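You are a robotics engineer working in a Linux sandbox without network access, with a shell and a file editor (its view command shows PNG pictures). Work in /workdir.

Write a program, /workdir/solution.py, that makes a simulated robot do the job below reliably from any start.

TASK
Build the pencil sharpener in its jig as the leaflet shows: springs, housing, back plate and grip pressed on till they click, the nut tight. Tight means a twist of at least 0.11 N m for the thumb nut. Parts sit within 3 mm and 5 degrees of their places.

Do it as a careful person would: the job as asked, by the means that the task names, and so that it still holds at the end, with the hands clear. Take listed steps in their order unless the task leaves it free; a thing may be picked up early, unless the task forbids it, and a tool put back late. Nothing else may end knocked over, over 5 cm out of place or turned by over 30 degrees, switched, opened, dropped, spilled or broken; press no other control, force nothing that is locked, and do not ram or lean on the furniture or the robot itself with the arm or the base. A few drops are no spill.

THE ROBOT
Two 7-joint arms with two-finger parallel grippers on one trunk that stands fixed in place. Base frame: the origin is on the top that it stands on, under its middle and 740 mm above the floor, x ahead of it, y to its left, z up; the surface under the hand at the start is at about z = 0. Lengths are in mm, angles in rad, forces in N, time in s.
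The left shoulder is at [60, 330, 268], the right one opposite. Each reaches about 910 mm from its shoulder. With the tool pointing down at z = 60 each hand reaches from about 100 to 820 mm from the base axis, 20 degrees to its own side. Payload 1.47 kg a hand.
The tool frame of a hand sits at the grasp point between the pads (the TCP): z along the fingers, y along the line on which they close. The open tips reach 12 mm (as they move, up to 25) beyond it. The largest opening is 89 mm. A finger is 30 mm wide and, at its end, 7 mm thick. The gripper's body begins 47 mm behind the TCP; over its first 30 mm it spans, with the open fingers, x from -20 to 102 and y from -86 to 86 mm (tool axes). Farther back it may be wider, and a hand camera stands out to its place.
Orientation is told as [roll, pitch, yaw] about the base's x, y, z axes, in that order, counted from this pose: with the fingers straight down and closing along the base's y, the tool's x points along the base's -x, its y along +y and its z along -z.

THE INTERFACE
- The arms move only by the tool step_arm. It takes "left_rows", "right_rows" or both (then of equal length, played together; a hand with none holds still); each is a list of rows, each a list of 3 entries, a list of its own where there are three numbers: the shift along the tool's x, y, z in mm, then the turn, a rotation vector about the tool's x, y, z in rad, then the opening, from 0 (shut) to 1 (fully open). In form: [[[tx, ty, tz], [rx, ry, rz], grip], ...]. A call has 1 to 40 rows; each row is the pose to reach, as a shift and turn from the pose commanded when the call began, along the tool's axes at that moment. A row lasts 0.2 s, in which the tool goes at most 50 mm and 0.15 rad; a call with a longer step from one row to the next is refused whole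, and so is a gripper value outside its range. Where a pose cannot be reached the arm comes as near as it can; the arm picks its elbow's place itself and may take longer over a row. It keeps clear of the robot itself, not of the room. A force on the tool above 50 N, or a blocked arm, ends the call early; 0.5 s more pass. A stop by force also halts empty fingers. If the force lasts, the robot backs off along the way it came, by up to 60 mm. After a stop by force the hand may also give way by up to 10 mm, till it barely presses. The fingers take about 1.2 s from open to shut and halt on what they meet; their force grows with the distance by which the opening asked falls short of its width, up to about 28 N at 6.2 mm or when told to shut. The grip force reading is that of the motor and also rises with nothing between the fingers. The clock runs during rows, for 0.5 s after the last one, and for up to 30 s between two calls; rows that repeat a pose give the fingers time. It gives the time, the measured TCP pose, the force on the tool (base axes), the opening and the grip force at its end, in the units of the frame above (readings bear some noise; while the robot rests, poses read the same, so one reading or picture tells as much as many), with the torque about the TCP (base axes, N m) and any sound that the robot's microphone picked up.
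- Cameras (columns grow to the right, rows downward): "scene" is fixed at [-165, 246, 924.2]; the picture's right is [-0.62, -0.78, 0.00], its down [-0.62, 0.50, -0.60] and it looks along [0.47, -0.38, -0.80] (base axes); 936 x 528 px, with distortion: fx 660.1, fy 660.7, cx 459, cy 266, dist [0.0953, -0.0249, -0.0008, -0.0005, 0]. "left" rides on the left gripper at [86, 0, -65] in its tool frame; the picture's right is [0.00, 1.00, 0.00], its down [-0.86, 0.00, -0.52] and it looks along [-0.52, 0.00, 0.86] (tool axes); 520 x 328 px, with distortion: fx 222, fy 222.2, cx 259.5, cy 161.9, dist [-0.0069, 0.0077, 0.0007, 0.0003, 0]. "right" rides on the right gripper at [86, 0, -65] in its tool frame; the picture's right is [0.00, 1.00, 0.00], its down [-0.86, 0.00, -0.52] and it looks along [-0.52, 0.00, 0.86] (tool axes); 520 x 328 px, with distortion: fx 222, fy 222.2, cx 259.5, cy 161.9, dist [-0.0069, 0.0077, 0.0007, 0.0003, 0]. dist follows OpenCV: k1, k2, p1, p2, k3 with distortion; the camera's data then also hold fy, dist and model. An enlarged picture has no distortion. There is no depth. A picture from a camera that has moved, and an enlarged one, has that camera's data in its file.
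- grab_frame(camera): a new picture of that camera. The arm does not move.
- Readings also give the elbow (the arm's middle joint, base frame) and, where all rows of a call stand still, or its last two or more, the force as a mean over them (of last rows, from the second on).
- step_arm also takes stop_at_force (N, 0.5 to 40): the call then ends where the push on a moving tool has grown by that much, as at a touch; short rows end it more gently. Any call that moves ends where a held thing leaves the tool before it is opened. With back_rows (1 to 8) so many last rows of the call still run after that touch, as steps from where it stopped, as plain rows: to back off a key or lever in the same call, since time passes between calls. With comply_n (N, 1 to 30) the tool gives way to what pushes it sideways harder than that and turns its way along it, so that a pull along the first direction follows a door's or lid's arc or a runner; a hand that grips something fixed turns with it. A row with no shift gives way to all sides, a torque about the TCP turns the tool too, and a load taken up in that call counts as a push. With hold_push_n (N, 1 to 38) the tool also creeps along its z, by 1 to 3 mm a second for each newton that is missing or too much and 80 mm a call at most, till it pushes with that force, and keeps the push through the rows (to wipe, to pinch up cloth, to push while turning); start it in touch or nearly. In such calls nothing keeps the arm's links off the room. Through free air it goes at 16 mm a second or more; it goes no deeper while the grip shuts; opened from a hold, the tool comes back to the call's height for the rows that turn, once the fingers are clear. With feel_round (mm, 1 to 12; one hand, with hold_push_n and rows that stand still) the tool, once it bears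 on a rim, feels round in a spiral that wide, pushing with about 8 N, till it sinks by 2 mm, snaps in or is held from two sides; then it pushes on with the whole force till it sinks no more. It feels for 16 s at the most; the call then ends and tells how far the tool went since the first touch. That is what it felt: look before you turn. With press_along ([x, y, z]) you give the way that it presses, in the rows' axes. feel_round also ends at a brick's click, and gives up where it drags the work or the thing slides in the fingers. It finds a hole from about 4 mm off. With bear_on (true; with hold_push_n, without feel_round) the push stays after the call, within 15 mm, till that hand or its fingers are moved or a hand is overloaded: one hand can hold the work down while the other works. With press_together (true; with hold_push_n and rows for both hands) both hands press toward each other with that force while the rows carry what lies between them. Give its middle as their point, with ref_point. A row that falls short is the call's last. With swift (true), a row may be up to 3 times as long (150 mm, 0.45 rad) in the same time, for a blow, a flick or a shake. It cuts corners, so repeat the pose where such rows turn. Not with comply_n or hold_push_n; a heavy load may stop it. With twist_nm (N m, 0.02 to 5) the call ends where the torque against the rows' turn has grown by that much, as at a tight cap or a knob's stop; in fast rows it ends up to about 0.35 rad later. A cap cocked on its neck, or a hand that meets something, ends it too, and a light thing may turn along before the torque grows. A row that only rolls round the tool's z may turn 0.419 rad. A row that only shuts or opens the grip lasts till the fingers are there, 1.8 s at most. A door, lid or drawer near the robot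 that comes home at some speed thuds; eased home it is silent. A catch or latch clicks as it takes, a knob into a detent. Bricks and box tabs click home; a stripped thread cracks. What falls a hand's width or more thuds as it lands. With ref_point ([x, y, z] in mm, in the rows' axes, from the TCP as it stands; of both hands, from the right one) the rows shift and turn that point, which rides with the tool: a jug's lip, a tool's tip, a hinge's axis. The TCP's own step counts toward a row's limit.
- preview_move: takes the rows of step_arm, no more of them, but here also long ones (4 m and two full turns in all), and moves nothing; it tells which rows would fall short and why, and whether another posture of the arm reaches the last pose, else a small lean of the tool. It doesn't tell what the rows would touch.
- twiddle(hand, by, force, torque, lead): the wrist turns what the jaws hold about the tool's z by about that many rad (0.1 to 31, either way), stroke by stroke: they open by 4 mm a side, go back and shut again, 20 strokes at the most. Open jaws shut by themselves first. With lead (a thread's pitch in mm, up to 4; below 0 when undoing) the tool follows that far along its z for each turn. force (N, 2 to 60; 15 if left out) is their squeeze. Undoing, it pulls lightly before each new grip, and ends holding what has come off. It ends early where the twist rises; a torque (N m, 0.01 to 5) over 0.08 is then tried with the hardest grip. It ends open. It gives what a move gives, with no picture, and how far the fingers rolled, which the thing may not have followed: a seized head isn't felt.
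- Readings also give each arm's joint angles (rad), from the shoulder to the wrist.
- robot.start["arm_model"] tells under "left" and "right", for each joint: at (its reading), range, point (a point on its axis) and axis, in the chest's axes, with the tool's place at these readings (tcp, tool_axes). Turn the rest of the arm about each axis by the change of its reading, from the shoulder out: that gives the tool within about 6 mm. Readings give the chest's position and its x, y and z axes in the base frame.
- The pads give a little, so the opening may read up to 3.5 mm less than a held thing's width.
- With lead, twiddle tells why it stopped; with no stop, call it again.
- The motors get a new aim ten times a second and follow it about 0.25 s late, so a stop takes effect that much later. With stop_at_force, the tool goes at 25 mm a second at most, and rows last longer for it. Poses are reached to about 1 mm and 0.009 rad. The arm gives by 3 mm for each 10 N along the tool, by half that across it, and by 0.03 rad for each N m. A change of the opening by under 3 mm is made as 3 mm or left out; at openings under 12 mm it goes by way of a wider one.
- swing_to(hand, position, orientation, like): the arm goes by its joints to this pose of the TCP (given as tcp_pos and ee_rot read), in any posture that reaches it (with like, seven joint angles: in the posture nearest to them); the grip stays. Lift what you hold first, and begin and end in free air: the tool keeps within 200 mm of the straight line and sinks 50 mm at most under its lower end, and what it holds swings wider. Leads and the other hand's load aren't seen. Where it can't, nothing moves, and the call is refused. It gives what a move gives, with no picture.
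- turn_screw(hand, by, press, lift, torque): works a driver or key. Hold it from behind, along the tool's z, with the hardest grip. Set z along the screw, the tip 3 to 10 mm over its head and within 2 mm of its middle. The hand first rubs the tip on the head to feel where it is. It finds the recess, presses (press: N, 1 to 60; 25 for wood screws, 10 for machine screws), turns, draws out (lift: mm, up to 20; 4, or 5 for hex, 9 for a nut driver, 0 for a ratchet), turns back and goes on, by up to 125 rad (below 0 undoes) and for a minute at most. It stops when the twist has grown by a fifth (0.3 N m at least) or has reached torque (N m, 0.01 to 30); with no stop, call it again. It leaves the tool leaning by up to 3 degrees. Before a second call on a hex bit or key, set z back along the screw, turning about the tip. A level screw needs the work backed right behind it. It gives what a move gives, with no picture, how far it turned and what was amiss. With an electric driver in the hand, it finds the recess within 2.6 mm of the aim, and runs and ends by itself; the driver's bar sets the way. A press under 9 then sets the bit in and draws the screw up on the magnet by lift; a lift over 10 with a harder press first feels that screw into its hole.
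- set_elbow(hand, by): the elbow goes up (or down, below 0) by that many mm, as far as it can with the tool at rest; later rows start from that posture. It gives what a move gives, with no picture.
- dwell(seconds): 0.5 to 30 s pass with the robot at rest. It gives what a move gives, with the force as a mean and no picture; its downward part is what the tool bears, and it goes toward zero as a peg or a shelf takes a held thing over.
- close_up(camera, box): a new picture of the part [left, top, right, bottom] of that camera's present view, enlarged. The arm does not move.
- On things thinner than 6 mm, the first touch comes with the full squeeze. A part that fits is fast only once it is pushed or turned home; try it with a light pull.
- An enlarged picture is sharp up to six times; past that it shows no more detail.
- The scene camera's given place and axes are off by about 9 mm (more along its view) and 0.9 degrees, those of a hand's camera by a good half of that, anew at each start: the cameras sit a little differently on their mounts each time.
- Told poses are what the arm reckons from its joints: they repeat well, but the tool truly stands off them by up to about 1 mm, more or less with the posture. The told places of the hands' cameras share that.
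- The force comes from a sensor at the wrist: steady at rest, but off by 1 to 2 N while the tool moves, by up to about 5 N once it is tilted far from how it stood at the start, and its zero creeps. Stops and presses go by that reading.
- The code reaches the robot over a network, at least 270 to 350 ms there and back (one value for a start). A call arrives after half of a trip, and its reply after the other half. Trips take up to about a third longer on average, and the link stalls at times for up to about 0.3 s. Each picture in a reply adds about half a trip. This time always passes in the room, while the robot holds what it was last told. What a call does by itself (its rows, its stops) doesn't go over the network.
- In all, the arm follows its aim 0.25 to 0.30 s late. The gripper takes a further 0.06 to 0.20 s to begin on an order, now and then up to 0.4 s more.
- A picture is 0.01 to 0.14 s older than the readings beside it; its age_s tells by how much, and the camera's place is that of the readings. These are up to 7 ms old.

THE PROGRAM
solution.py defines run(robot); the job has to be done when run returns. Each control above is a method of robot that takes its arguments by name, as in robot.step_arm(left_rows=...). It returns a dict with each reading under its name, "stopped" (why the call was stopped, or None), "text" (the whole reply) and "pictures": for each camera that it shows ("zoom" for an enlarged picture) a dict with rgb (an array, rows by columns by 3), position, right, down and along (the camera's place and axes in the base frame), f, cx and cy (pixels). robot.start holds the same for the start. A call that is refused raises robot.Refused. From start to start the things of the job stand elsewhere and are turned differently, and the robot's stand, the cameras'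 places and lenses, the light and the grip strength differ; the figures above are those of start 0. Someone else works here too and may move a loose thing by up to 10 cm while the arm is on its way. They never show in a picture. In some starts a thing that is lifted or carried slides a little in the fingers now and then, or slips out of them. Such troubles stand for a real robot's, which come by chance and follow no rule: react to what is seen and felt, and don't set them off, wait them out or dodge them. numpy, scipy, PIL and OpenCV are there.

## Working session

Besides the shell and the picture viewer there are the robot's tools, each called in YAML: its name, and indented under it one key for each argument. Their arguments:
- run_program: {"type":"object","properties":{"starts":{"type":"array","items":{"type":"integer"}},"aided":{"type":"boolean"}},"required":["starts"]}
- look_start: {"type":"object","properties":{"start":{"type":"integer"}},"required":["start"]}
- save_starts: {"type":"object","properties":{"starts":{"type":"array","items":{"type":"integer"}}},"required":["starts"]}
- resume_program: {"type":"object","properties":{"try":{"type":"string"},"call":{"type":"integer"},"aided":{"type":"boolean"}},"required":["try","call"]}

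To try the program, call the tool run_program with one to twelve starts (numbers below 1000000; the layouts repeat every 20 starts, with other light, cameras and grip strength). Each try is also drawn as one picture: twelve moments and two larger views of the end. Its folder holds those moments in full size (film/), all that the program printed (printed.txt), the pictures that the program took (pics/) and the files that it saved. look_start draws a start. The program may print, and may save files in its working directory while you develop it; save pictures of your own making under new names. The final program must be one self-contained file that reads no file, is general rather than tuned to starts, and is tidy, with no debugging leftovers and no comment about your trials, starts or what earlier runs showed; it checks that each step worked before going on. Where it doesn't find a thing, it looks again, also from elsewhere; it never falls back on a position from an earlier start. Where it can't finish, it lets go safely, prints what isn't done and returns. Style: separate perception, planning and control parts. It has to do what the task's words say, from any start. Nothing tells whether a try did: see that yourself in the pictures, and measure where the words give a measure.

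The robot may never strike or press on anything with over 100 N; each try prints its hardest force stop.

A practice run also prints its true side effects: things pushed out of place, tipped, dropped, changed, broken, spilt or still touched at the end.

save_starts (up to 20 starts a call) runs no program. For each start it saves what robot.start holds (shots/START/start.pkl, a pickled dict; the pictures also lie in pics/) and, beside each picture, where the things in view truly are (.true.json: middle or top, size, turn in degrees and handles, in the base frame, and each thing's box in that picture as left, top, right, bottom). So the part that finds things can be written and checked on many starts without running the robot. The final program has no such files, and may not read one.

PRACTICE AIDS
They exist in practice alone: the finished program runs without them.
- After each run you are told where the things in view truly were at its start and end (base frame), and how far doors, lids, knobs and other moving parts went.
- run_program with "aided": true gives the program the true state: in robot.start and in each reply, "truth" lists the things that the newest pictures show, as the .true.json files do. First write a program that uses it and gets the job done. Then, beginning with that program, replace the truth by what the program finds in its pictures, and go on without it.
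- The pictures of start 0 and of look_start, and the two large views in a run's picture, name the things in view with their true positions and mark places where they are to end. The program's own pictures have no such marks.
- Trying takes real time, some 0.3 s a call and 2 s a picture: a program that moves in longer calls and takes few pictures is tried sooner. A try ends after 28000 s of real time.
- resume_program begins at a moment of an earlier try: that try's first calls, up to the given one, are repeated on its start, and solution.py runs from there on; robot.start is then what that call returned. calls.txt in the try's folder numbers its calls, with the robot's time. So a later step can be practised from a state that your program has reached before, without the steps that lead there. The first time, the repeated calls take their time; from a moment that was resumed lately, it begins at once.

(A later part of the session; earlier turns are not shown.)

```bash
cd /workdir; awk '/== fit the collar/,0' runs/061_start199/log.txt | cut -c1-210 | head -70
```

```text
== fit the collar call 768 t 1469.2 real 2119 cpu 369 pics 217
   approach right FETCH [121.82   0.94  61.73   0.5    0.3 ] w18 aside12 lean0.3 c1.0 t1482.3
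  180 locate collar 0.62 [1.8 2.8 -0.1|0.000 -0.000 0.000] True truth[ 3.5 -2.5 -0.2] yaw -102.0 tilt 0
  181 locate collar 0.59 [0.1 -0.2 -0.1|0.000 -0.000 -0.000] True truth[ 3.4 -2.3 -0.1] yaw -102.0 tilt 0
  182 locate_held collar 0.68 (firm 0.68 loose 0.72) [0.4 -0.9 -0.7|0.003 0.027 0.002]  truth[ 2.7 -2.5  0.1] yaw -102.0 tilt 0
  183 locate_held collar 0.70 (firm 0.70 loose 0.72) [0.4 -0.9 -0.7|0.003 0.024 0.002]  truth[ 3.2 -2.9  0. ] yaw -102.0 tilt 0
   grasp w 18.1 now 18.1 F[-0.2  1.3  0.3]
  184 locate_held collar 0.69 (firm 0.69 loose 0.72) [0.4 -0.9 -0.7|0.003 0.025 0.002]  truth[ 3.2 -2.9  0. ] yaw -102.0 tilt 0
   # 790 step_arm touch  [152.1, -104.5, 30.0] t 1510.4
   set_down [243.35   1.18  65.     1.83   0.32]
   approach right fit [241.94   1.2   58.12   1.83  -0.  ] w18 aside0.0 lean0.0 c0.5 t1522.9
  185 locate collar 0.61 [-0.4 -0.7 -0.1|-0.000 -0.000 0.000] True truth[ 1.8  0.2 -0.2] yaw -12.0 tilt 0
  186 locate collar 0.66 [-0.6 0.1 -0.1|-0.000 -0.000 -0.000] True truth[ 1.2  0.3 -0.1] yaw -12.0 tilt 0
  187 locate_held collar 0.67 (firm 0.67 loose 0.73) [0.9 -1.0 -0.1|0.001 0.022 0.004]  truth[1.  0.7 0.1] yaw -12.0 tilt 0
  188 locate_held collar 0.63 (firm 0.63 loose 0.70) [0.8 -1.0 -0.1|0.000 0.018 0.004]  truth[1.8 0.2 0.2] yaw -12.0 tilt 0
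   grasp w 18.1 now 18.1 F[-0.1  1.2  0.1]
  189 locate_held collar 0.72 (firm 0.72 loose 0.77) [0.9 -0.8 -0.1|0.001 0.024 0.004]  truth[-1.4 -0.5  0.2] yaw 174.0 tilt 1
  190 locate_held collar 0.72 (firm 0.72 loose 0.75) [1.1 -0.9 -0.3|0.000 0.029 0.004]  truth[-2.  -0.6  0.5] yaw 174.0 tilt 0
  191 locate_jig jig 0.56 [-0.8 0.2 0.1|0.000 0.000 0.003]  
  192 locate_fitted spindle 0.72 [-0.5 -0.1 0.0|0.003 -0.011 0.240] seat [1.7 -0.0 0.0|0.002 -0.025 -0.073]  truth[-0.5 -0.9  0.8] yaw 176.0 tilt 0
   line_up 32 spin 0.0 [-0.2 -0.1 -0.0|-0.004 -0.002 -0.000]
   # 814 step_arm touch  [297.1, -120.1, 126.6] t 1552.3
   # 819 step_arm touch  [297.7, -119.6, 118.7] t 1559.0
   feel_down [-0.8 -0.6 1.3|-0.005 0.002 -0.000] F[-0.4  0.9  1.4] w18.1
  193 locate_fitted spindle 0.83 [0.2 0.2 0.0|-0.001 0.009 0.252] seat [2.0 0.1 0.0|0.003 -0.016 -0.070]  truth[ 0.1 -0.8  0.8] yaw 176.0 tilt 0
  194 seated collar 0.73 [-2.4 -0.6 0.1|0.005 0.018 0.000] seat [-1.5 0.2 0.1|0.005 0.018 -0.000] False truth[-0.1 -0.8  0.9] yaw 174.0 tilt 0
  195 locate_fitted spindle 0.82 [0.1 -0.3 0.0|-0.006 -0.003 -0.033] seat [2.1 -0.2 0.0|-0.003 -0.018 -0.103]  truth[ 0.1 -1.   0.8] yaw 176.0 tilt 0
  196 seated collar 0.80 [-2.2 -0.7 0.1|-0.010 -0.024 -0.000] seat [-1.3 0.2 0.1|-0.010 -0.024 -0.000] False truth[-0.1 -0.8  0.8] yaw 174.0 tilt 0
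  197 locate_fitted spindle 0.79 [-0.6 0.2 0.0|-0.001 0.023 0.277] seat [1.6 0.1 0.0|-0.001 0.004 -0.074]  truth[ 0.6 -0.7  0.8] yaw 176.0 tilt 0
  198 seated collar 0.77 [-3.0 -0.9 0.0|0.033 0.009 -0.000] seat [-2.2 -0.1 0.0|0.033 0.009 -0.000] False truth[ 0.6 -0.3  0.9] yaw 174.0 tilt 0
!! Setback in 'fit the collar': the collar isn't in its seat. call 831
   seek collar 0.27 [ 399.95 -246.41]
   seek_fallen 199 collar 0.74 at [ 294.34 -119.51   98.4 ] tilt 3.12 views 6 truth[ 0.6 -0.6  0.5] yaw 174.0 tilt 0
   approach right FETCH [264.43   0.52 149.13   0.98  -1.1 ] w18 aside-16 lean-1.1 c1.9 t1628.2
  200 locate collar 0.78 [-2.7 -1.3 0.0|-0.000 -0.000 -0.022] True truth[-0.8 -3.2  0.5] yaw 174.0 tilt 0
  201 locate collar 0.82 [2.2 0.9 -0.0|0.000 0.000 0.000] True truth[ 0.2 -1.   0.5] yaw 174.0 tilt 0
  202 locate_held collar 0.76 (firm 0.76 loose 0.84) [0.4 -0.9 1.4|0.000 -0.004 0.002]  truth[ 1.  -1.3  1.1] yaw 174.0 tilt 0
  203 locate_held collar 0.82 (firm 0.82 loose 0.86) [1.3 -0.9 1.7|0.000 0.015 0.002]  truth[ 0.4 -1.   0.4] yaw 173.0 tilt 13
   grasp w 18.1 now 18.1 F[-0.4  0.5  0.8]
  204 locate_held collar 0.81 (firm 0.81 loose 0.87) [1.3 -0.9 1.6|0.000 0.015 0.002]  truth[ 0.4 -1.   0.4] yaw 173.0 tilt 13
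   # 865 step_arm touch  [293.7, -307.2, 46.9] t 1665.5
!! Setback in 'fit the collar': something is in the way of the collar. call 866
  205 locate_held collar 0.82 (firm 0.67 loose 0.82) SLID [5.6 -0.9 2.5|0.000 0.164 0.002]  truth[1.5 1.7 2.2] yaw -137.0 tilt 79
  206 locate_held collar 0.72 (firm 0.56 loose 0.72) SLID [7.0 -0.7 1.7|0.000 0.183 0.002]  truth[0.5 2.5 2.6] yaw -137.0 tilt 79
   # 875 step_arm touch  [310.7, -378.8, 29.4] t 1686.3
   set_down [255.25  -0.19  64.4    1.72   0.67]
   seek collar 0.77 [ 313.02 -417.71]
   seek_fallen 207 collar 0.78 at [ 313.04 -417.65    8.4 ] tilt 3.12 views 6 truth[-0.  -2.3 -0.5] yaw -167.0 tilt 0
   approach right FETCH [297.67  -0.32  63.12   0.12   0.65] w18 aside13 lean0.65 c0.9 t1740.1
  208 locate collar 0.71 [1.6 1.6 0.1|0.000 0.000 -0.004] True truth[-1.3 -0.4 -0.5] yaw -167.0 tilt 0
   approach right FETCH [299.46  -0.32  63.07   0.13   0.65] w18 aside13 lean0.65 c0.9 t1748.3
  209 locate collar 0.74 [-0.4 -0.1 0.0|0.000 0.000 -0.010] True truth[-1.  -0.5 -0.4] yaw -167.0 tilt 0
  210 locate collar 0.32 [0.4 0.1 0.0|-0.000 -0.000 0.001] True truth[-1.3 -0.3 -0.4] yaw -167.0 tilt 0
  211 locate_held collar 0.55 (firm 0.55 loose 0.55) [-0.8 0.1 -0.1|0.003 0.004 0.002]  truth[-1.8  0.7 -0. ] yaw -167.0 tilt 0
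  212 locate_held collar 0.72 (firm 0.72 loose 0.80) [-1.3 -0.5 -0.1|0.003 0.001 0.002]  truth[-2.5 -0.1  0.4] yaw -167.0 tilt 0
   grasp w 16.7 now 16.7 F[0.1 1.2 0.7]
  213 locate_held collar 0.72 (firm 0.72 loose 0.78) [-1.3 -0.5 -0.1|0.003 0.002 0.002]  truth[-2.5 -0.1  0.4] yaw -167.0 tilt 0
   # 917 step_arm touch  [303.4, -471.2, 28.3] t 1775.6
   set_down [282.27  -0.53  63.3    1.91  -0.91]
   seek collar 0.77 [ 305.34 -452.22]
   seek_fallen 214 collar 0.78 at [ 305.34 -452.2     8.47] tilt 3.13 views 6 truth[-0.3 -1.8 -0.6] yaw 23.0 tilt 180
   approach right FETCH [301.94  -0.72  59.15   2.06  -1.1 ] w18 aside-16 lean-1.1 c0.5 t1829.4
  215 locate collar 0.74 [3.1 -0.6 0.1|0.000 0.000 -0.011] True truth[-1.8  1.  -0.6] yaw 23.0 tilt 180
  216 locate collar 0.73 [-0.5 0.9 0.0|-0.000 0.000 0.000] True truth[-0.8  0.8 -0.5] yaw 23.0 tilt 180
  217 locate_held collar 0.86 (firm 0.63 loose 0.86) SLID [6.7 -0.8 -0.2|0.000 0.218 0.003]  truth[-1.  -0.9  2. ] yaw 23.0 tilt 180
  218 locate_held collar 0.88 (firm 0.88 loose 0.87) [10.1 -0.9 -0.0|0.000 0.210 0.003]  truth[-0.2 -2.   4.9] yaw -3.0 tilt 178
   grasp w 17.6 now 17.6 F[0.1 0.9 0. ]
  219 locate_held collar 0.88 (firm 0.88 loose 0.87) [10.1 -0.9 -0.1|0.000 0.210 0.003]  truth[-0.2 -2.   4.9] yaw -3.0 tilt 178
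   # 953 step_arm touch  [296.5, -436.2, 29.4] t 1857.1
   set_down [258.88  -0.42  64.4    1.77   0.67]
```

```bash
cd /workdir; awk '/== fit the ring/,0' runs/061_start283/log.txt | cut -c1-230 | head -60
```

```text
== fit the ring gear call 410 t 701.8 real 913 cpu 113 pics 128
   # 414 swing_to REFUSED it found no way there; nothing moved
   # 416 swing_to REFUSED it found no way there; nothing moved
   # 418 swing_to REFUSED it found no way there; nothing moved
   # 420 swing_to REFUSED it found no way there; nothing moved
   approach left FETCH [166.99  -1.67  58.71  -1.53   0.3 ] w56 aside12 lean0.3 c4.3 t737.9
  098 locate ring gear 0.66 [-1.1 -0.7 -0.1|0.000 -0.000 -0.007] True truth[-0.8 -0.3 -0.3] yaw -94.0 tilt 0
  099 locate ring gear 0.63 [0.2 -0.1 -0.0|0.000 -0.000 0.011] True truth[-0.8 -0.4 -0.3] yaw -94.0 tilt 0
  100 locate_held ring gear 0.60 (firm 0.60 loose 0.60) [0.3 0.2 -0.6|0.004 0.000 0.007]  truth[-1.  -0.5 -0.3] yaw -94.0 tilt 0
  101 locate_held ring gear 0.63 (firm 0.63 loose 0.64) [0.4 0.1 -0.7|0.004 0.000 0.003]  truth[-0.4  0.3 -0.5] yaw -94.0 tilt 0
   grasp w 56.5 now 56.5 F[-0.7 -0.5 -0.5]
  102 locate_held ring gear 0.63 (firm 0.63 loose 0.63) [0.4 0.1 -0.7|0.004 0.000 0.005]  truth[-0.4  0.3 -0.5] yaw -94.0 tilt 0
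   # 448 step_arm touch  [299.6, -228.6, 599.9] t 768.3
   set_down [224.02  -1.25  62.2   -1.96   0.3 ]
   approach right fit [453.25   1.42  57.02   0.08  -0.  ] w42 aside0.0 lean0.0 c0.0 t790.4
  103 locate ring gear 0.66 [-1.1 -1.7 -0.2|0.000 0.000 -0.004] True truth[ 0.5  0.1 -0.2] yaw -94.0 tilt 0
  104 locate ring gear 0.64 [0.5 -0.2 -0.1|0.000 -0.000 0.000] True truth[ 0.4  0.6 -0.2] yaw -94.0 tilt 0
  105 locate_held ring gear 0.64 (firm 0.64 loose 0.65) [0.1 -0.5 -0.4|0.005 -0.007 -0.002]  truth[1.1 0.8 0.1] yaw -94.0 tilt 0
   # 466 step_arm stopped in row 1 (right hand): the held thing left the tool; the commanded pose is now the measured one  [125.7, 117.8, 60.6] t 798.8
!! Setback in 'fit the ring gear': the part slipped out of the fingers. call 466
   # 477 swing_to REFUSED it found no way there; nothing moved
   seek ring gear 0.80 [125.26 118.59]
   seek_fallen 106 ring gear 0.80 at [125.26 118.59   0.4 ] tilt 0.00 views 6 truth[ 0.7 -0.6 -0.4] yaw -98.0 tilt 0
   approach right fit [453.33   1.43  57.02   0.    -0.  ] w42 aside0.0 lean0.0 c0.0 t852.5
  107 locate ring gear 0.10 [1.0 -1.5 0.0|0.000 0.000 -0.024] False truth[-31.6 -34.   -0.4] yaw -98.0 tilt 0
!! Setback in 'fit the ring gear': the ring gear isn't where it was. call 488
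   seek ring gear 0.80 [87.63 84.75]
   seek_fallen 108 ring gear 0.80 at [87.49 84.72 -0.18] tilt 0.01 views 6 truth[0.5 0.3 0.2] yaw -98.0 tilt 0
   approach right FETCH [420.38   1.5   60.31  -0.37   0.29] w42 aside12 lean0.3 c1.0 t904.0
  109 locate ring gear 0.71 [-0.4 0.5 0.1|0.000 -0.000 0.005] True truth[0.7 0.9 0.1] yaw -98.0 tilt 0
  110 locate ring gear 0.67 [0.2 0.2 0.2|0.000 -0.000 0.004] True truth[ 0.9  0.8 -0.1] yaw -98.0 tilt 0
  111 locate_held ring gear 0.65 (firm 0.65 loose 0.64) [-0.4 -0.3 0.2|-0.004 -0.003 -0.003]  truth[ 0.3  0.7 -0.2] yaw -98.0 tilt 0
  112 locate_held ring gear 0.60 (firm 0.60 loose 0.60) [-0.4 -0.3 0.1|-0.005 -0.004 -0.008]  truth[ 0.3  0.4 -0.4] yaw -98.0 tilt 0
   grasp w 40.5 now 40.5 F[ 0.1 -0.1  0.5]
  113 locate_held ring gear 0.61 (firm 0.61 loose 0.61) [-0.3 -0.3 0.1|-0.005 -0.004 -0.008]  truth[ 0.4  0.4 -0.4] yaw -98.0 tilt 0
   # 517 swing_to REFUSED it found no way there; nothing moved
   LAPSE 519 [422.84   1.5   94.13   1.29   0.29] -> [452.     1.41  94.13   1.29   0.3 ] at [398.35   1.4   93.9    0.1    0.3 ] ['[5.3 7.6 -1.6|-0.005 -0.001 -0.016]', '[10.7 15.1 -3.2|-0.010 -0.001 -0.033]', '[16.4 22.5 -4.9|-0
   LAPSE 520 [434.5    1.46  94.13   1.29   0.29] -> [452.     1.41  94.13   1.29   0.3 ] at [383.46   1.33  94.1    0.11   0.29] ['[5.4 7.6 -1.6|-0.005 -0.001 -0.016]', '[11.1 15.2 -3.4|-0.010 -0.001 -0.033]', '[17.0 22.6 -5.1|-0
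   LAPSE 521 [440.34   1.45  94.13   1.29   0.29] -> [452.     1.41  94.13   1.29   0.3 ] at [374.31   1.29  93.7    0.12   0.29] ['[5.5 7.6 -1.7|-0.005 -0.001 -0.016]', '[11.3 15.2 -3.4|-0.010 -0.001 -0.033]'] [] time_s: 923.5 | 
   SHORT [422.84   1.5   94.13   1.29   0.29] -> [452.     1.41  94.13   1.29   0.3 ] at [374.31   1.29  93.7    0.12   0.29] J [ 1.31  0.11 -0.    2.29 -0.04  1.03 -0.08] time_s: 923.5 left_tcp_pos: [319.5, 329.6, 599.8] left_ee_
   LAPSE 522 [442.58   1.44  94.13   1.29   0.3 ] -> [442.58   1.44 134.13   1.29   0.3 ] at [374.35   1.29 134.2    0.12   0.3 ] ['[5.8 -0.0 19.1|0.000 0.000 0.000]', '[11.6 -0.0 38.3|0.000 0.000 0.000]', '[11.6 -0.0 38.3|0.000 -
   LAPSE 523 [442.58   1.44 134.13   1.29   0.3 ] -> [442.58   1.44 134.13   1.29   0.3 ] at [374.13   1.29 133.9    0.12   0.3 ] ['[0.0 -0.0 -0.0|0.000 -0.000 -0.000]'] [] time_s: 926.9 | right_tcp_pos: [162.8, 29.7, 133.9] | rig
   LAPSE 524 [442.58   1.44 134.13   1.29   0.3 ] -> [442.58   1.44 134.13   1.29   0.3 ] at [374.23   1.29 133.9    0.12   0.3 ] ['[0.0 -0.0 0.0|0.000 -0.000 -0.000]'] [] time_s: 927.9 | right_tcp_pos: [162.8, 29.8, 133.9] | righ
   SHORT [442.58   1.44  94.13   1.29   0.3 ] -> [442.58   1.44 134.13   1.29   0.3 ] at [374.23   1.29 133.9    0.12   0.3 ] J [ 1.31  0.04  0.01  2.25 -0.04  1.15 -0.08] time_s: 927.9 left_tcp_pos: [319.5, 329.5, 599.8] left_ee_
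   LAPSE 525 [442.58   1.44 134.13   1.29   0.3 ] -> [442.58   1.44 134.13   1.29   0.3 ] at [374.23   1.29 133.9    0.12   0.3 ] ['[0.0 0.0 0.0|0.000 0.000 0.000]', '[0.0 -0.0 -0.0|0.000 -0.000 -0.000]'] [] time_s: 930.8 | right_
   LAPSE 526 [442.58   1.44 134.13   1.29   0.3 ] -> [442.58   1.44 134.13   1.29   0.3 ] at [374.23   1.29 133.9    0.12   0.3 ] ['[0.0 -0.0 -0.0|0.000 -0.000 -0.000]'] [] time_s: 931.8 | right_tcp_pos: [162.8, 29.8, 133.9] | rig
   LAPSE 527 [442.58   1.44 134.13   1.29   0.3 ] -> [442.58   1.44 134.13   1.29   0.3 ] at [374.23   1.29 133.9    0.12   0.3 ] ['[0.0 -0.0 0.0|0.000 -0.000 -0.000]'] [] time_s: 932.9 | right_tcp_pos: [162.8, 29.8, 133.9] | righ
   SHORT [442.58   1.44 134.13   1.29   0.3 ] -> [442.58   1.44 134.13   1.29   0.3 ] at [374.23   1.29 133.9    0.12   0.3 ] J [ 1.31  0.04  0.01  2.25 -0.04  1.15 -0.08] time_s: 932.9 left_tcp_pos: [319.5, 329.6, 599.8] left_ee_
   LAPSE 528 [442.58   1.44 134.13   1.29   0.3 ] -> [442.58   1.44 134.13   1.29   0.3 ] at [374.23   1.29 133.9    0.12   0.3 ] ['[0.0 0.0 0.0|0.000 0.000 0.000]', '[0.0 -0.0 -0.0|0.000 -0.000 -0.000]'] [] time_s: 935.1 | right_
   LAPSE 529 [442.58   1.44 134.13   1.29   0.3 ] -> [442.58   1.44 134.13   1.29   0.3 ] at [374.23   1.29 133.9    0.12   0.3 ] ['[0.0 -0.0 -0.0|0.000 -0.000 -0.000]'] [] time_s: 936.2 | right_tcp_pos: [162.8, 29.8, 133.9] | rig
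   LAPSE 530 [442.58   1.44 134.13   1.29   0.3 ] -> [442.58   1.44 134.13   1.29   0.3 ] at [374.23   1.29 133.9    0.12   0.3 ] ['[0.0 -0.0 0.0|0.000 -0.000 -0.000]'] [] time_s: 937.2 | right_tcp_pos: [162.8, 29.8, 133.9] | righ
   SHORT [442.58   1.44 134.13   1.29   0.3 ] -> [442.58   1.44 134.13   1.29   0.3 ] at [374.23   1.29 133.9    0.12   0.3 ] J [ 1.31  0.04  0.01  2.25 -0.04  1.15 -0.08] time_s: 937.2 left_tcp_pos: [319.5, 329.6, 599.8] left_ee_
   LAPSE 531 [442.58   1.44 134.13   1.29   0.3 ] -> [442.58   1.44 134.13   1.29   0.3 ] at [374.23   1.29 133.9    0.12   0.3 ] ['[0.0 0.0 0.0|0.000 0.000 0.000]', '[0.0 -0.0 0.0|0.000 -0.000 -0.000]'] [] time_s: 939.2 | right_t
   LAPSE 532 [442.58   1.44 134.13   1.29   0.3 ] -> [442.58   1.44 134.13   1.29   0.3 ] at [374.23   1.29 133.9    0.12   0.3 ] ['[0.0 -0.0 0.0|0.000 -0.000 -0.000]'] [] time_s: 940.3 | right_tcp_pos: [162.8, 29.8, 133.9] | righ
   LAPSE 533 [442.58   1.44 134.13   1.29   0.3 ] -> [442.58   1.44 134.13   1.29   0.3 ] at [374.23   1.29 133.9    0.12   0.3 ] ['[0.0 -0.0 0.0|0.000 -0.000 -0.000]'] [] time_s: 941.4 | right_tcp_pos: [162.8, 29.8, 133.9] | righ
   SHORT [442.58   1.44 134.13   1.29   0.3 ] -> [442.58   1.44 134.13   1.29   0.3 ] at [374.23   1.29 133.9    0.12   0.3 ] J [ 1.31  0.04  0.01  2.25 -0.04  1.15 -0.08] time_s: 941.4 left_tcp_pos: [319.5, 329.5, 599.8] left_ee_
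   LAPSE 534 [442.58   1.44 134.13   1.29   0.3 ] -> [442.58   1.44 184.13   1.29   0.3 ] at [374.44   1.29 184.7    0.12   0.3 ] ['[4.8 -0.0 15.9|0.000 0.000 0.000]', '[9.7 -0.0 31.9|0.000 0.000 0.000]', '[14.5 -0.0 47.8|0.000 0.
   LAPSE 535 [442.58   1.44 184.13   1.29   0.3 ] -> [442.58   1.44 184.13   1.29   0.3 ] at [374.38   1.29 184.4    0.12   0.3 ] ['[0.0 -0.0 -0.0|0.000 -0.000 -0.000]'] [] time_s: 945.5 | right_tcp_pos: [163.0, 29.9, 184.4] | rig
   LAPSE 536 [442.58   1.44 184.13   1.29   0.3 ] -> [442.58   1.44 184.13   1.29   0.3 ] at [374.47   1.29 184.5    0.12   0.3 ] ['[0.0 -0.0 0.0|0.000 -0.000 -0.000]'] [] time_s: 946.5 | right_tcp_pos: [163.0, 30.0, 184.5] | righ
   SHORT [442.58   1.44 134.13   1.29   0.3 ] -> [442.58   1.44 184.13   1.29   0.3 ] at [374.47   1.29 184.5    0.12   0.3 ] J [ 1.29 -0.03  0.02  2.17 -0.03  1.29 -0.09] time_s: 946.5 left_tcp_pos: [319.5, 329.6, 599.8] left_ee_
```

```bash
cd /workdir; awk '/== fit the collar/,0' runs/061_start199/log.txt | cut -c1-200 | tail -32; echo; awk '/== fit the grip/,0' runs/061_start194/log.txt | cut -c1-200 | tail -34
```

```text
   seek collar 0.19 [ 263.86 -195.43]
   seek_fallen 258 collar 0.62 at [ 252.78 -197.97    9.37] tilt 1.58 views 6 truth[39.4 73.7  4.6] yaw -165.0 tilt 0
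   seek collar 0.13 [ 308.09 -190.71]
   seek_fallen 259 collar 0.52 at [ 304.4  -198.18    9.34] tilt 1.57 views 6 truth[-11.1  79.3   4.7] yaw -165.0 tilt 0
   seek collar 0.26 [ 234.32 -452.35]
   seek_fallen 260 collar 0.26 at [ 234.32 -452.35    0.4 ] tilt 0.00 views 6 truth[ 55.7 331.4   9.7] yaw -165.0 tilt 0
   seek collar 0.10 [56.89 -0.89]
   seek_fallen 261 collar 0.65 at [261.6  -57.77   9.41] tilt 1.59 views 6 truth[ 28.4 -67.1   4.7] yaw -165.0 tilt 0
   seek collar 0.12 [ 283.03 -229.04]
   seek_fallen 262 collar 0.20 at [ 292.16 -198.2    52.52] tilt 0.88 views 6 truth[ -1.7  80.1 -41. ] yaw -165.0 tilt 0
   seek collar 0.26 [ 306.96 -189.68]
   seek_fallen 263 collar 0.65 at [ 308.29 -196.04    9.37] tilt 1.57 views 6 truth[-14.7  76.4   4.6] yaw -165.0 tilt 0
   seek collar 0.10 [ 301.96 -286.91]
   seek_fallen 264 collar 0.25 at [ 189.   -247.73    9.37] tilt 1.58 views 6 truth[101.7 130.5   4.6] yaw -165.0 tilt 0
   seek collar 0.12 [ 396.23 -242.94]
   seek_fallen 265 collar 0.70 at [ 260.18 -196.67    9.46] tilt 1.60 views 6 truth[33.2 77.5  4.6] yaw -165.0 tilt 0
   # 1246 step_arm touch  [257.1, -207.9, 83.7] t 2497.9
!! Setback in 'fit the collar': a move of the right arm ended early: stopped in row 4 (right hand): the force on the tool changed by as much as was asked; the commanded pose now lies on the row's line
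   seek collar 0.06 [ 313.89 -211.9 ]
   seek_fallen 266 collar 0.54 at [ 255.16 -105.21   93.53] tilt 1.30 views 6 truth[ 34.9 -19.5 -80.6] yaw -165.0 tilt 0
   seek collar 0.19 [ 195.69 -193.21]
   seek_fallen 267 collar 0.51 at [ 290.73 -280.71    9.34] tilt 1.57 views 6 truth[  1.4 156.5   4.6] yaw -165.0 tilt 0
   seek collar 0.26 [ 230.85 -456.22]
   seek_fallen 268 collar 0.26 at [ 230.85 -456.22    0.4 ] tilt 0.00 views 6 truth[ 59.2 335.2   9.7] yaw -165.0 tilt 0
   seek collar 0.11 [ 298.42 -211.96]
   seek_fallen 269 collar 0.62 at [ 252.57 -198.12    9.37] tilt 1.58 views 6 truth[39.6 73.9  4.6] yaw -165.0 tilt 0
   seek collar 0.16 [ 286.5  -267.02]
   seek_fallen 270 collar 0.64 at [ 307.77 -196.45    9.38] tilt 1.57 views 6 truth[-14.1  76.8   4.6] yaw -165.0 tilt 0
   seek collar 0.22 [ 233.84 -452.34]
   seek_fallen 271 collar 0.32 at [ 311.14 -213.89    9.14] tilt 1.50 views 6 truth[-17.4  92.    4.6] yaw -165.0 tilt 0
!! capped
== end call 1322 t 2672.1 real 3302 cpu 744 pics 427

   seek_fallen 212 grip 0.43 at [ 362.21 -259.97    7.9 ] tilt 1.52 views 6 truth[ 0.5  0.7 -0.6] yaw -158.0 tilt 88
   seek grip 0.23 [ 365.24 -265.31]
   seek_fallen 213 grip 0.41 at [ 362.78 -259.66    7.52] tilt 1.52 views 6 truth[ 0.1  0.5 -0.2] yaw -158.0 tilt 88
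   seek grip 0.28 [ 366.61 -266.93]
   seek_fallen 214 grip 0.36 at [ 374.15 -262.91    7.99] tilt 1.52 views 6 truth[ 4.5 -3.6 -0.7] yaw -158.0 tilt 88
   seek grip 0.35 [ 369.62 -279.69]
   seek_fallen 215 grip 0.44 at [ 362.58 -260.57    7.74] tilt 1.52 views 6 truth[ 0.3  1.3 -0.4] yaw -158.0 tilt 88
   seek grip 0.03 [77.98 -4.34]
   seek_fallen 216 grip 0.10 at [277.72 -59.25  25.38] tilt 3.11 views 6 truth[  89.3 -211.3   -4.9] yaw -158.0 tilt 88
   seek grip 0.28 [ 366.57 -269.84]
   seek_fallen 217 grip 0.42 at [ 363.17 -259.5     8.01] tilt 1.53 views 6 truth[-0.   0.4 -0.5] yaw -158.0 tilt 88
   seek grip 0.22 [ 366.01 -281.1 ]
   seek_fallen 218 grip 0.37 at [ 362.43 -260.99    7.89] tilt 1.52 views 6 truth[ 0.1  1.6 -0.5] yaw -158.0 tilt 88
   seek grip 0.07 [ 274.7  -245.16]
   seek_fallen 219 grip 0.16 at [ 357.94 -353.5     7.89] tilt 1.51 views 6 truth[ 8.4 95.  -0.6] yaw -158.0 tilt 88
!! Setback in 'fit the grip': the pictures of the jig don't agree. call 950
   seek grip 0.30 [ 372.63 -279.9 ]
   seek_fallen 220 grip 0.30 at [ 378.06 -274.1     7.97] tilt 1.52 views 6 truth[ 0.9  6.6 -0.7] yaw -158.0 tilt 88
   seek grip 0.31 [ 370.62 -267.22]
   seek_fallen 221 grip 0.42 at [ 370.04 -283.08    7.91] tilt 1.52 views 6 truth[ 0.4  0.1 -0.6] yaw -158.0 tilt 88
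   seek grip 0.20 [ 335.8  -238.03]
   seek_fallen 222 grip 0.20 at [ 335.8  -238.03    0.4 ] tilt 0.00 views 6 truth[ 31.2 -33.   -4.9] yaw -158.0 tilt 88
   seek grip 0.23 [ 366.77 -293.  ]
   seek_fallen 223 grip 0.40 at [ 362.14 -260.04    7.84] tilt 1.52 views 6 truth[ 0.5  0.7 -0.5] yaw -158.0 tilt 88
   seek grip 0.29 [ 366.43 -262.21]
   seek_fallen 224 grip 0.46 at [ 362.04 -259.48    7.88] tilt 1.52 views 6 truth[ 0.4  0.1 -0.6] yaw -158.0 tilt 88
   seek grip 0.03 [130.18 360.1 ]
   seek_fallen 225 grip 0.07 at [135.74 373.98   7.87] tilt 1.51 views 6 truth[ 242.  -638.6   -0.6] yaw -158.0 tilt 88
   seek grip 0.03 [ 104.74 -382.07]
   seek_fallen 226 grip 0.11 at [ 360.57 -350.98    8.  ] tilt 1.52 views 6 truth[14.2 89.8 -0.6] yaw -158.0 tilt 88
   seek grip 0.27 [ 362.59 -272.53]
   seek_fallen 227 grip 0.37 at [ 364.18 -259.49    7.9 ] tilt 1.52 views 6 truth[-0.7  0.5 -0.6] yaw -158.0 tilt 88
!! Stopped: the grip is nowhere to be seen call 1032
== end call 1032 t 1933.0 real 2506 cpu 414 pics 363
```

```bash
cd /workdir; awk '/== fit the thumb/,0' runs/061_start263/log.txt | cut -c1-200 | head -32; echo;  awk '/== fit the spindle/,0' runs/061_start1003/log.txt | grep -v "seek spindle\|REFUSED" | cut -c1-180 | head -40
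```

```text
== fit the thumb nut call 703 t 1180.4 real 1498 cpu 155 pics 192
   # 709 swing_to REFUSED it found no way there; nothing moved
   approach left FETCH [470.14  -1.83  67.96   1.67   0.6 ] w24 aside14 lean0.6 c6.0 t1210.0
  173 locate thumb nut 0.85 [1.1 0.6 -0.0|-0.000 -0.000 0.000] True truth[-0.8 -0.3  0.1] yaw -143.0 tilt 0
  174 locate thumb nut 0.88 [-0.3 -0.1 0.0|-0.000 -0.000 -0.000] True truth[-0.5 -0.2  0.1] yaw -143.0 tilt 0
  175 locate_held thumb nut 0.86 (firm 0.86 loose 0.87) [0.1 -0.0 -0.6|-0.001 0.000 0.000]  truth[-0.7 -0.3  0.1] yaw -143.0 tilt 0
  176 locate_held thumb nut 0.85 (firm 0.85 loose 0.86) [0.1 -0.1 -0.6|-0.001 0.001 0.000]  truth[-0.5  0.2 -0.3] yaw -143.0 tilt 0
   grasp w 24.0 now 24.0 F[-0.1 -0.9 -0.7]
  177 locate_held thumb nut 0.85 (firm 0.85 loose 0.86) [0.1 -0.1 -0.6|-0.001 0.001 0.000]  truth[-0.5  0.2 -0.3] yaw -143.0 tilt 0
   # 724 step_arm stopped in row 6 (left hand): the held thing left the tool; the commanded pose is now the measured one thud [299.5, -228.6, 600.3] t 1224.0
!! Setback in 'fit the thumb nut': the part slipped out of the fingers. call 724
   # 726 swing_to REFUSED it found no way there; nothing moved
   # 737 swing_to REFUSED it found no way there; nothing moved
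   seek thumb nut 0.81 [-77.99 -36.55]
   seek_fallen 178 thumb nut 0.81 at [-77.99 -36.55   0.4 ] tilt 0.00 views 6 truth[-0.   0.6  0.1] yaw 82.0 tilt 0
!! Setback in 'fit the thumb nut': there is no way to take the thumb nut where it is. call 744
   seek thumb nut 0.00 [0. 0.]
   seek_fallen 179 thumb nut 0.00 at [0.  0.  0.4] tilt 0.00 views 0 truth[-78.  -36.    0.1] yaw 82.0 tilt 0
   seek thumb nut 0.78 [-78.21 -36.52]
   seek_fallen 180 thumb nut 0.78 at [-78.21 -36.52   0.4 ] tilt 0.00 views 6 truth[0.2 0.5 0.1] yaw 82.0 tilt 0
   seek thumb nut 0.78 [-78.21 -36.52]
   seek_fallen 181 thumb nut 0.78 at [-78.21 -36.52   0.4 ] tilt 0.00 views 6 truth[0.2 0.5 0.1] yaw 82.0 tilt 0
!! Setback in 'fit the thumb nut': there is no way to take the thumb nut where it is. call 754
   seek thumb nut 0.00 [0. 0.]
   seek_fallen 182 thumb nut 0.00 at [0.  0.  0.4] tilt 0.00 views 0 truth[-78.  -36.    0.1] yaw 82.0 tilt 0
   seek thumb nut 0.79 [-78.88 -36.21]
   seek_fallen 183 thumb nut 0.79 at [-78.88 -36.21   0.4 ] tilt 0.00 views 6 truth[0.9 0.2 0.1] yaw 82.0 tilt 0
   seek thumb nut 0.79 [-78.88 -36.21]
   seek_fallen 184 thumb nut 0.79 at [-78.88 -36.21   0.4 ] tilt 0.00 views 6 truth[0.9 0.2 0.1] yaw 82.0 tilt 0
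!! Setback in 'fit the thumb nut': there is no way to take the thumb nut where it is. call 764
   seek thumb nut 0.00 [0. 0.]
   seek_fallen 185 thumb nut 0.00 at [0.  0.  0.4] tilt 0.00 views 0 truth[-78.  -36.    0.1] yaw 82.0 tilt 0

== fit the spindle call 522 t 970.9 real 1418 cpu 211 pics 150
   approach right fit [351.32   1.19 135.92  -0.17  -0.  ] w8 aside0.0 lean0.0 c0.0 t978.5
  099 locate pegged block 0.69 [0.4 0.1 -0.0|0.000 0.000 0.008] True truth[-0.1  0.4  6. ] yaw -121.0 tilt 0
  100 locate spindle 0.60 [0.3 0.0 0.0|-0.000 0.000 -0.021] True truth[-0.3  0.6 -0.2] yaw -128.0 tilt 0
  101 locate spindle 0.65 [-0.1 0.1 -0.0|-0.000 0.000 -0.001] True truth[-0.4  0.6 -0.2] yaw -128.0 tilt 0
  102 locate_held spindle 0.68 (firm 0.68 loose 0.68) [0.9 0.2 -0.4|0.001 0.003 -0.103]  truth[0.1 0.8 0.1] yaw -129.0 tilt 0
  103 locate_held spindle 0.66 (firm 0.66 loose 0.67) [0.7 0.1 -0.3|0.002 0.002 -0.131]  truth[0.4 0.9 0. ] yaw -129.0 tilt 0
   grasp w 7.9 now 7.9 F[ 0.2  0.4 -0.3]
DROP B spindle [294.24  25.94  79.71]
!! Setback in 'fit the spindle': dropped on purpose. call 538
   seek_fallen 104 spindle 0.58 at [244.93 -14.39  15.04] tilt 1.56 views 6 truth[-0.1  0.7  0.8] yaw 118.0 tilt 90
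   approach right FETCH [335.68   1.1   77.51  -0.65   0.47] w8 aside13 lean0.47 c6.2 t1053.7
  105 locate spindle 0.49 [-0.0 0.0 0.4|-0.005 -0.000 0.000] True truth[0.2 1.1 0.8] yaw 118.0 tilt 90
   approach right FETCH [335.23   1.1   77.55  -0.64   0.47] w8 aside13 lean0.47 c6.2 t1061.0
  106 locate spindle 0.47 [-0.0 -0.2 0.5|-0.000 -0.000 0.000] True truth[0.7 1.1 0.7] yaw 118.0 tilt 90
   # 566 step_arm touch  [194.8, -38.7, 41.4] t 1064.6
!! Setback in 'fit the spindle': the fingers met something beside the spindle. call 566
   seek_fallen 107 spindle 0.54 at [245.37 -14.95   9.13] tilt 1.62 views 6 truth[-1.4  1.2  2.5] yaw 118.0 tilt 90
   # 585 step_arm touch  [253.9, -11.3, 42.9] t 1119.0
   LAPSE 586 [372.43   1.02  42.9    2.52  -0.  ] -> [362.98   0.86  42.9    2.68  -0.  ] at [364.35   0.87  24.5    2.68  -0.  ] ['[1.5 -3.7 0.0|0.000 0.000 0.000]', '[3.0 -7.4 0.
   LAPSE 587 [364.35   0.87  24.5    2.68  -0.  ] -> [364.35   0.87  59.5    2.68  -0.  ] at [362.7    0.86  56.9    2.68   0.  ] ['[0.0 0.1 11.7|0.000 0.000 0.000]', '[0.0 0.1 23.
!! Setback in 'fit the spindle': there is no way to take the spindle where it is. call 587
   seek_fallen 108 spindle 0.39 at [252.64 -16.9    8.08] tilt 1.47 views 6 truth[-6.  -1.1 -2.4] yaw 126.0 tilt 84
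   seek_fallen 109 spindle 0.60 at [251.88 -20.93   8.93] tilt 1.62 views 6 truth[-4.4  2.   0.8] yaw 126.0 tilt 84
   seek_fallen 110 spindle 0.49 at [247.98 -19.23   7.76] tilt 1.49 views 6 truth[-0.4 -0.  -0.4] yaw 126.0 tilt 84
   # 627 step_arm touch  [236.4, -27.1, 40.2] t 1253.9
   LAPSE 628 [350.34   1.04  40.2    0.    -0.  ] -> [328.4    0.88  40.2    0.16  -0.  ] at [329.33   0.88  24.4    0.16  -0.  ] ['[1.6 3.4 0.0|0.000 0.000 0.000]', '[3.3 6.7 0.0|
!! Setback in 'fit the spindle': there is no way to take the spindle where it is. call 629
   seek_fallen 111 spindle 0.50 at [255.16 -28.69   9.72] tilt 1.67 views 6 truth[-0.1 -0.6  0. ] yaw 143.0 tilt 94
   approach right FETCH [319.11   1.04  73.78  -0.42  -0.  ] w8 aside-13 lean0 c5.1 t1321.4
  112 locate spindle 0.37 [-0.2 -1.8 0.7|-0.017 0.004 0.002] True truth[-0.1  0.7 -0.1] yaw 143.0 tilt 94
  113 locate spindle 0.41 [0.3 1.5 -0.2|0.019 -0.004 -0.002] True truth[ 0.1 -0.  -0.1] yaw 143.0 tilt 94
  114 locate_held spindle 0.53 (firm 0.53 loose 0.54) [0.5 0.5 -0.3|0.001 -0.014 -0.024]  truth[ 1.   0.4 -0.1] yaw 150.0 tilt 94
  115 locate_held spindle 0.48 (firm 0.48 loose 0.48) [0.6 0.5 -0.3|0.002 -0.014 -0.024]  truth[ 0.6  0.3 -0.1] yaw 150.0 tilt 94
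   grasp w 7.6 now 7.6 F[-0.1  0.4  0. ]
  116 locate_held spindle 0.47 (firm 0.47 loose 0.47) [0.6 0.5 -0.3|0.002 -0.014 -0.024]  truth[ 0.6  0.3 -0.1] yaw 150.0 tilt 94
   # 666 step_arm touch  [208.4, -146.1, 25.8] t 1360.9
   set_down [236.14   0.89  60.8    0.5    0.  ]
   seek_fallen 117 spindle 0.45 at [ 219.03 -103.97   12.07] tilt 1.68 views 6 truth[-1.4 -0.3 -1.3] yaw -174.0 tilt 94
   approach right FETCH [261.25   0.93  80.33   0.42   0.65] w8 aside13 lean0.65 c3.4 t1426.4
```

```bash
cd /workdir; ls; wc -l src/*.py; cat dev/build.sh; cat src/50_control.py
```

```text
dev
log.txt
old
pics
runs
shots
sol_v1.py
sol_v2.py
solution.py
src
src_before_tidy
start0
   129 src/00_head.py
   262 src/10_shape.py
   354 src/15_parts.py
   165 src/20_view.py
    71 src/30_fit.py
   201 src/35_search.py
   129 src/36_fallen.py
   232 src/38_world.py
   557 src/40_plan.py
   207 src/50_control.py
   549 src/60_job.py
  2856 total
#!/bin/bash
# usage: build.sh [extra dev files appended]
cd /workdir; cat src/[0-9]*.py "$@" > solution.py
# =============================================================================
# Control
# =============================================================================


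class Setback(Exception):
    """Something went wrong in a step, which is then begun again."""


class Unreachable(Setback):
    """The arm can't get to a pose."""


class Refusal(Unreachable):
    """The robot didn't begin a move."""


class Stuck(Exception):
    """A step can't be done."""


class Arm:
    """One arm with its gripper and camera.  It keeps count of the pose last commanded, as rows start from that."""

    ROW_SHIFT, CARRYING_SHIFT, ROW_TURN, ROWS = 45.0, 24.0, 0.14, 40
    LOOKOUT_HEIGHT = 330.0

    def __init__(self, robot, side):
        self.robot, self.side = robot, side
        self.reading = robot.start
        self.joints = Kinematics(robot.start["arm_model"][side], robot.start["chest position"])
        self.base = self.joints.base
        self.aim, self.grip = self.pose, 1.0
        picture = robot.start["pictures"][side]
        self.told_mount = inverse(self.pose) @ rigid(camera_axes(picture), picture["position"])
        self.mount, self.calibrated = self.told_mount, False
        self.lens = picture["f"], np.array([picture["cx"], picture["cy"]]), np.array(picture["rgb"].shape[1::-1])
        self.load_width = None
        self.sounds = []

    def read(self, name):
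        return np.array(self.reading[f"{self.side}_{name}"], float)

    @property
    def pose(self):
        return rigid(Rotation.from_euler("xyz", self.read("ee_rot")).as_matrix(), self.read("tcp_pos"))

    @property
    def opening(self):
        return float(self.read("grip_width"))

    def call(self, control, **arguments):
        """Orders a move; returns why it was stopped, or None."""
        try:
            self.reading = getattr(self.robot, control)(**arguments)
        except self.robot.Refused as refusal:
            raise Refusal(f"the {self.side} arm refused a move: {refusal}") from refusal
        if self.reading.get("heard"):
            self.sounds.append(self.reading["heard"])
        return self.reading["stopped"]

    def check_load(self):
        if self.load_width is not None and self.opening < self.grip * FULL_OPENING + min(3.0, self.load_width / 2):
            self.load_width = None
            raise Setback("the part slipped out of the fingers")

    def rows(self, poses):
        steps = [to_vector(inverse(self.aim) @ pose) for pose in poses]
        return {f"{self.side}_rows": [[(TOOL_AXES * s[:3]).tolist(), (TOOL_AXES * s[3:]).tolist(), self.grip] for s in steps]}

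    def can_follow(self, poses):
        """Whether the joints, and the robot's own body, let the hand pass through these poses."""
        path = steps_along([self.aim, *poses], self.ROW_SHIFT, self.ROW_TURN)[:self.ROWS]
        return "every row is in reach" in self.robot.preview_move(**self.rows(path))["text"]

    def follow(self, poses, stride=ROW_SHIFT, **options):
        """Moves through the poses in straight lines; returns why the move ended early, or None.

        If the hand comes to rest short of its aim with nothing pushing it back, the move is taken up again from there.
        """
        path, lapses = steps_along([self.aim, *poses], stride, self.ROW_TURN), 0
        while path:
            part = path[:self.ROWS]
            stopped = self.call("step_arm", **self.rows(part), **options)
            short = distance(self.pose, part[-1]) > (5 if lapses < 2 else 15) + np.linalg.norm(self.read("ft_force"))
            passed, self.aim = nearest_on([self.aim, *part], self.pose) if stopped or short else (len(part), part[-1])
            self.check_load()
            if stopped or (short and lapses == 2):
                return stopped or "the arm fell short"
            path = path[passed:]
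            if short:
                ahead = [pose for pose in path[:-1] if distance(pose, self.aim) > 2]
                path, lapses = steps_along([self.aim, *ahead, path[-1]], stride, self.ROW_TURN), lapses + 1
        return None

    def go(self, poses, **options):
        """A move that has to get through."""
        self.check_arrival(self.follow(poses, **options))

    def check_arrival(self, stopped):
        if stopped:
            kind = Unreachable if "blocked" in stopped or "fell short" in stopped else Setback
            raise kind(f"a move of the {self.side} arm ended early: {stopped}")

    def swing(self, goal):
        """Goes by the joints, into the posture with the elbow straight above the line from the base to the hand."""
        like = self.joints.solve(goal)
        stopped = self.call("swing_to", hand=self.side, position=goal[:3, 3].tolist(),
                            orientation=Rotation.from_matrix(goal[:3, :3]).as_euler("xyz").tolist(),
                            like=None if like is None else like.tolist())
        self.aim = self.pose if stopped else goal
        self.check_load()
        self.check_arrival(stopped)

    def turn_to(self, goal):
        """Turns the hand on the spot: in a swing, or by rows where it is too near the robot's body for that."""
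        try:
            self.swing(goal)
        except Refusal:
            self.go([from_polar(self.base, *(polar(self.base, self.aim) + polar(self.base, goal)) / 2), goal])

    def arrive(self, goal, wiggle=0.025):
        """Comes to the pose from a little above and aside in yaw, since very small steps are not made."""
        for _ in range(3):
            stopped = self.follow([goal @ flat(0, 0, 3.5, wiggle), goal], stop_at_force=6)
            miss = to_vector(inverse(goal) @ self.pose)
            if stopped or (np.hypot(*miss[:2]) < 0.3 and np.abs(miss[3:]).max() < 0.006):
                break
            self.aim = self.pose

    def open_to(self, width):
        self.grip, self.load_width = float(np.clip(width / FULL_OPENING, 0, 1)), None
        self.call("step_arm", **self.rows([self.aim]))

    def press(self, most=30.0, step=3.0):
        """Pushes straight down till there is a click, and eases off; tells whether it clicked.

        The arm bends outwards as it pushes, so the aim leans inwards to match.
        """
        start, rest, heard = self.pose, self.read("ft_force"), len(self.sounds)
        outward = unit(start[:2, 3] - self.base)
        for _ in range(9):
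            force = self.read("ft_force") - rest
            if "snap" in self.sounds[heard:] or force[2] > most:
                break
            drift = self.pose[:2, 3] - start[:2, 3] - 0.15 * force[:2]
            self.follow([shifted(self.aim, *(-0.25 * step * outward - 0.7 * drift), -step)] * 2)
        self.follow([shifted(start, dz=self.pose[2, 3] - start[2, 3] - 0.5)])
        return "snap" in self.sounds[heard:]

    def rub(self, goal, push):
        """Goes to the side while bearing down with a steady force."""
        self.call("step_arm", **self.rows(steps_along([self.aim, goal], 4, self.ROW_TURN)), hold_push_n=push)
        self.aim = self.pose

    def roll(self, angle, **options):
        """Shuts the fingers, turns about the hand's axis, anticlockwise as seen from above, and opens them again."""
        opening, turns = self.opening, np.r_[np.zeros(7), np.linspace(0, angle, 2 + int(abs(angle) / 0.405))[1:]]
        rows = [[[0, 0, 0], [0, 0, -turn], 0.0] for turn in turns.tolist()]
        stopped = self.call("step_arm", **{f"{self.side}_rows": rows}, **options)
        self.aim = self.pose
        self.open_to(opening)
        return stopped

    def twiddle(self, angle, lead, torque):
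        stopped = self.call("twiddle", hand=self.side, by=angle, lead=lead, torque=torque)
        self.aim, self.grip = self.pose, self.opening / FULL_OPENING
        return stopped

    def picture(self, box):
        picture = self.robot.close_up(camera=self.side, box=[float(v) for v in box])["pictures"]["zoom"]
        hand = rigid(camera_axes(picture) @ self.told_mount[:3, :3].T, self.read("tcp_pos"))
        return View(picture, hand, self.mount, self.opening)

    def picture_of(self, points, margin=4.0):
        """The largest picture that holds these points."""
        focal, centre, size = self.lens
        local = apply(inverse(self.pose @ self.mount), points)
        pixels = (centre + focal * local[:, :2] / np.maximum(local[:, 2:], 1.0)).clip(0, size)
        low, high = pixels.min(0) - margin, pixels.max(0) + margin
        span = size * np.clip(((high - low) / size).max(), 1 / 6, 1)
        corner = ((low + high - span) / 2).clip(0, size - span)
        return self.picture([*corner, *(corner + span)])

    def whole_picture(self):
        return self.picture([0, 0, *self.lens[2]])

    def panorama(self):
        """Enlarged pictures of all that lies above the fingers in the camera's view."""
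        return [self.picture([left, top, left + 200, top + 126]) for top in (0, 114) for left in (0, 160, 320)]


def camera_axes(picture):
    return Rotation.from_matrix(np.c_[picture["right"], picture["down"], picture["along"]]).as_matrix()


def nearest_on(path, pose):
    """The number of the path's stretch that comes nearest to a pose, and the nearest pose on it."""
    options = []
    for a, b in zip(path, path[1:]):
        run = b[:3, 3] - a[:3, 3]
        options.append(between(a, b, np.clip((pose[:3, 3] - a[:3, 3]) @ run / (run @ run + 1e-9), 0, 1)))
    misses = [np.linalg.norm(to_vector(inverse(option) @ pose) * [1, 1, 1, 30, 30, 30]) for option in options]
    stretch = int(np.argmin(misses))
    return stretch, options[stretch]
```

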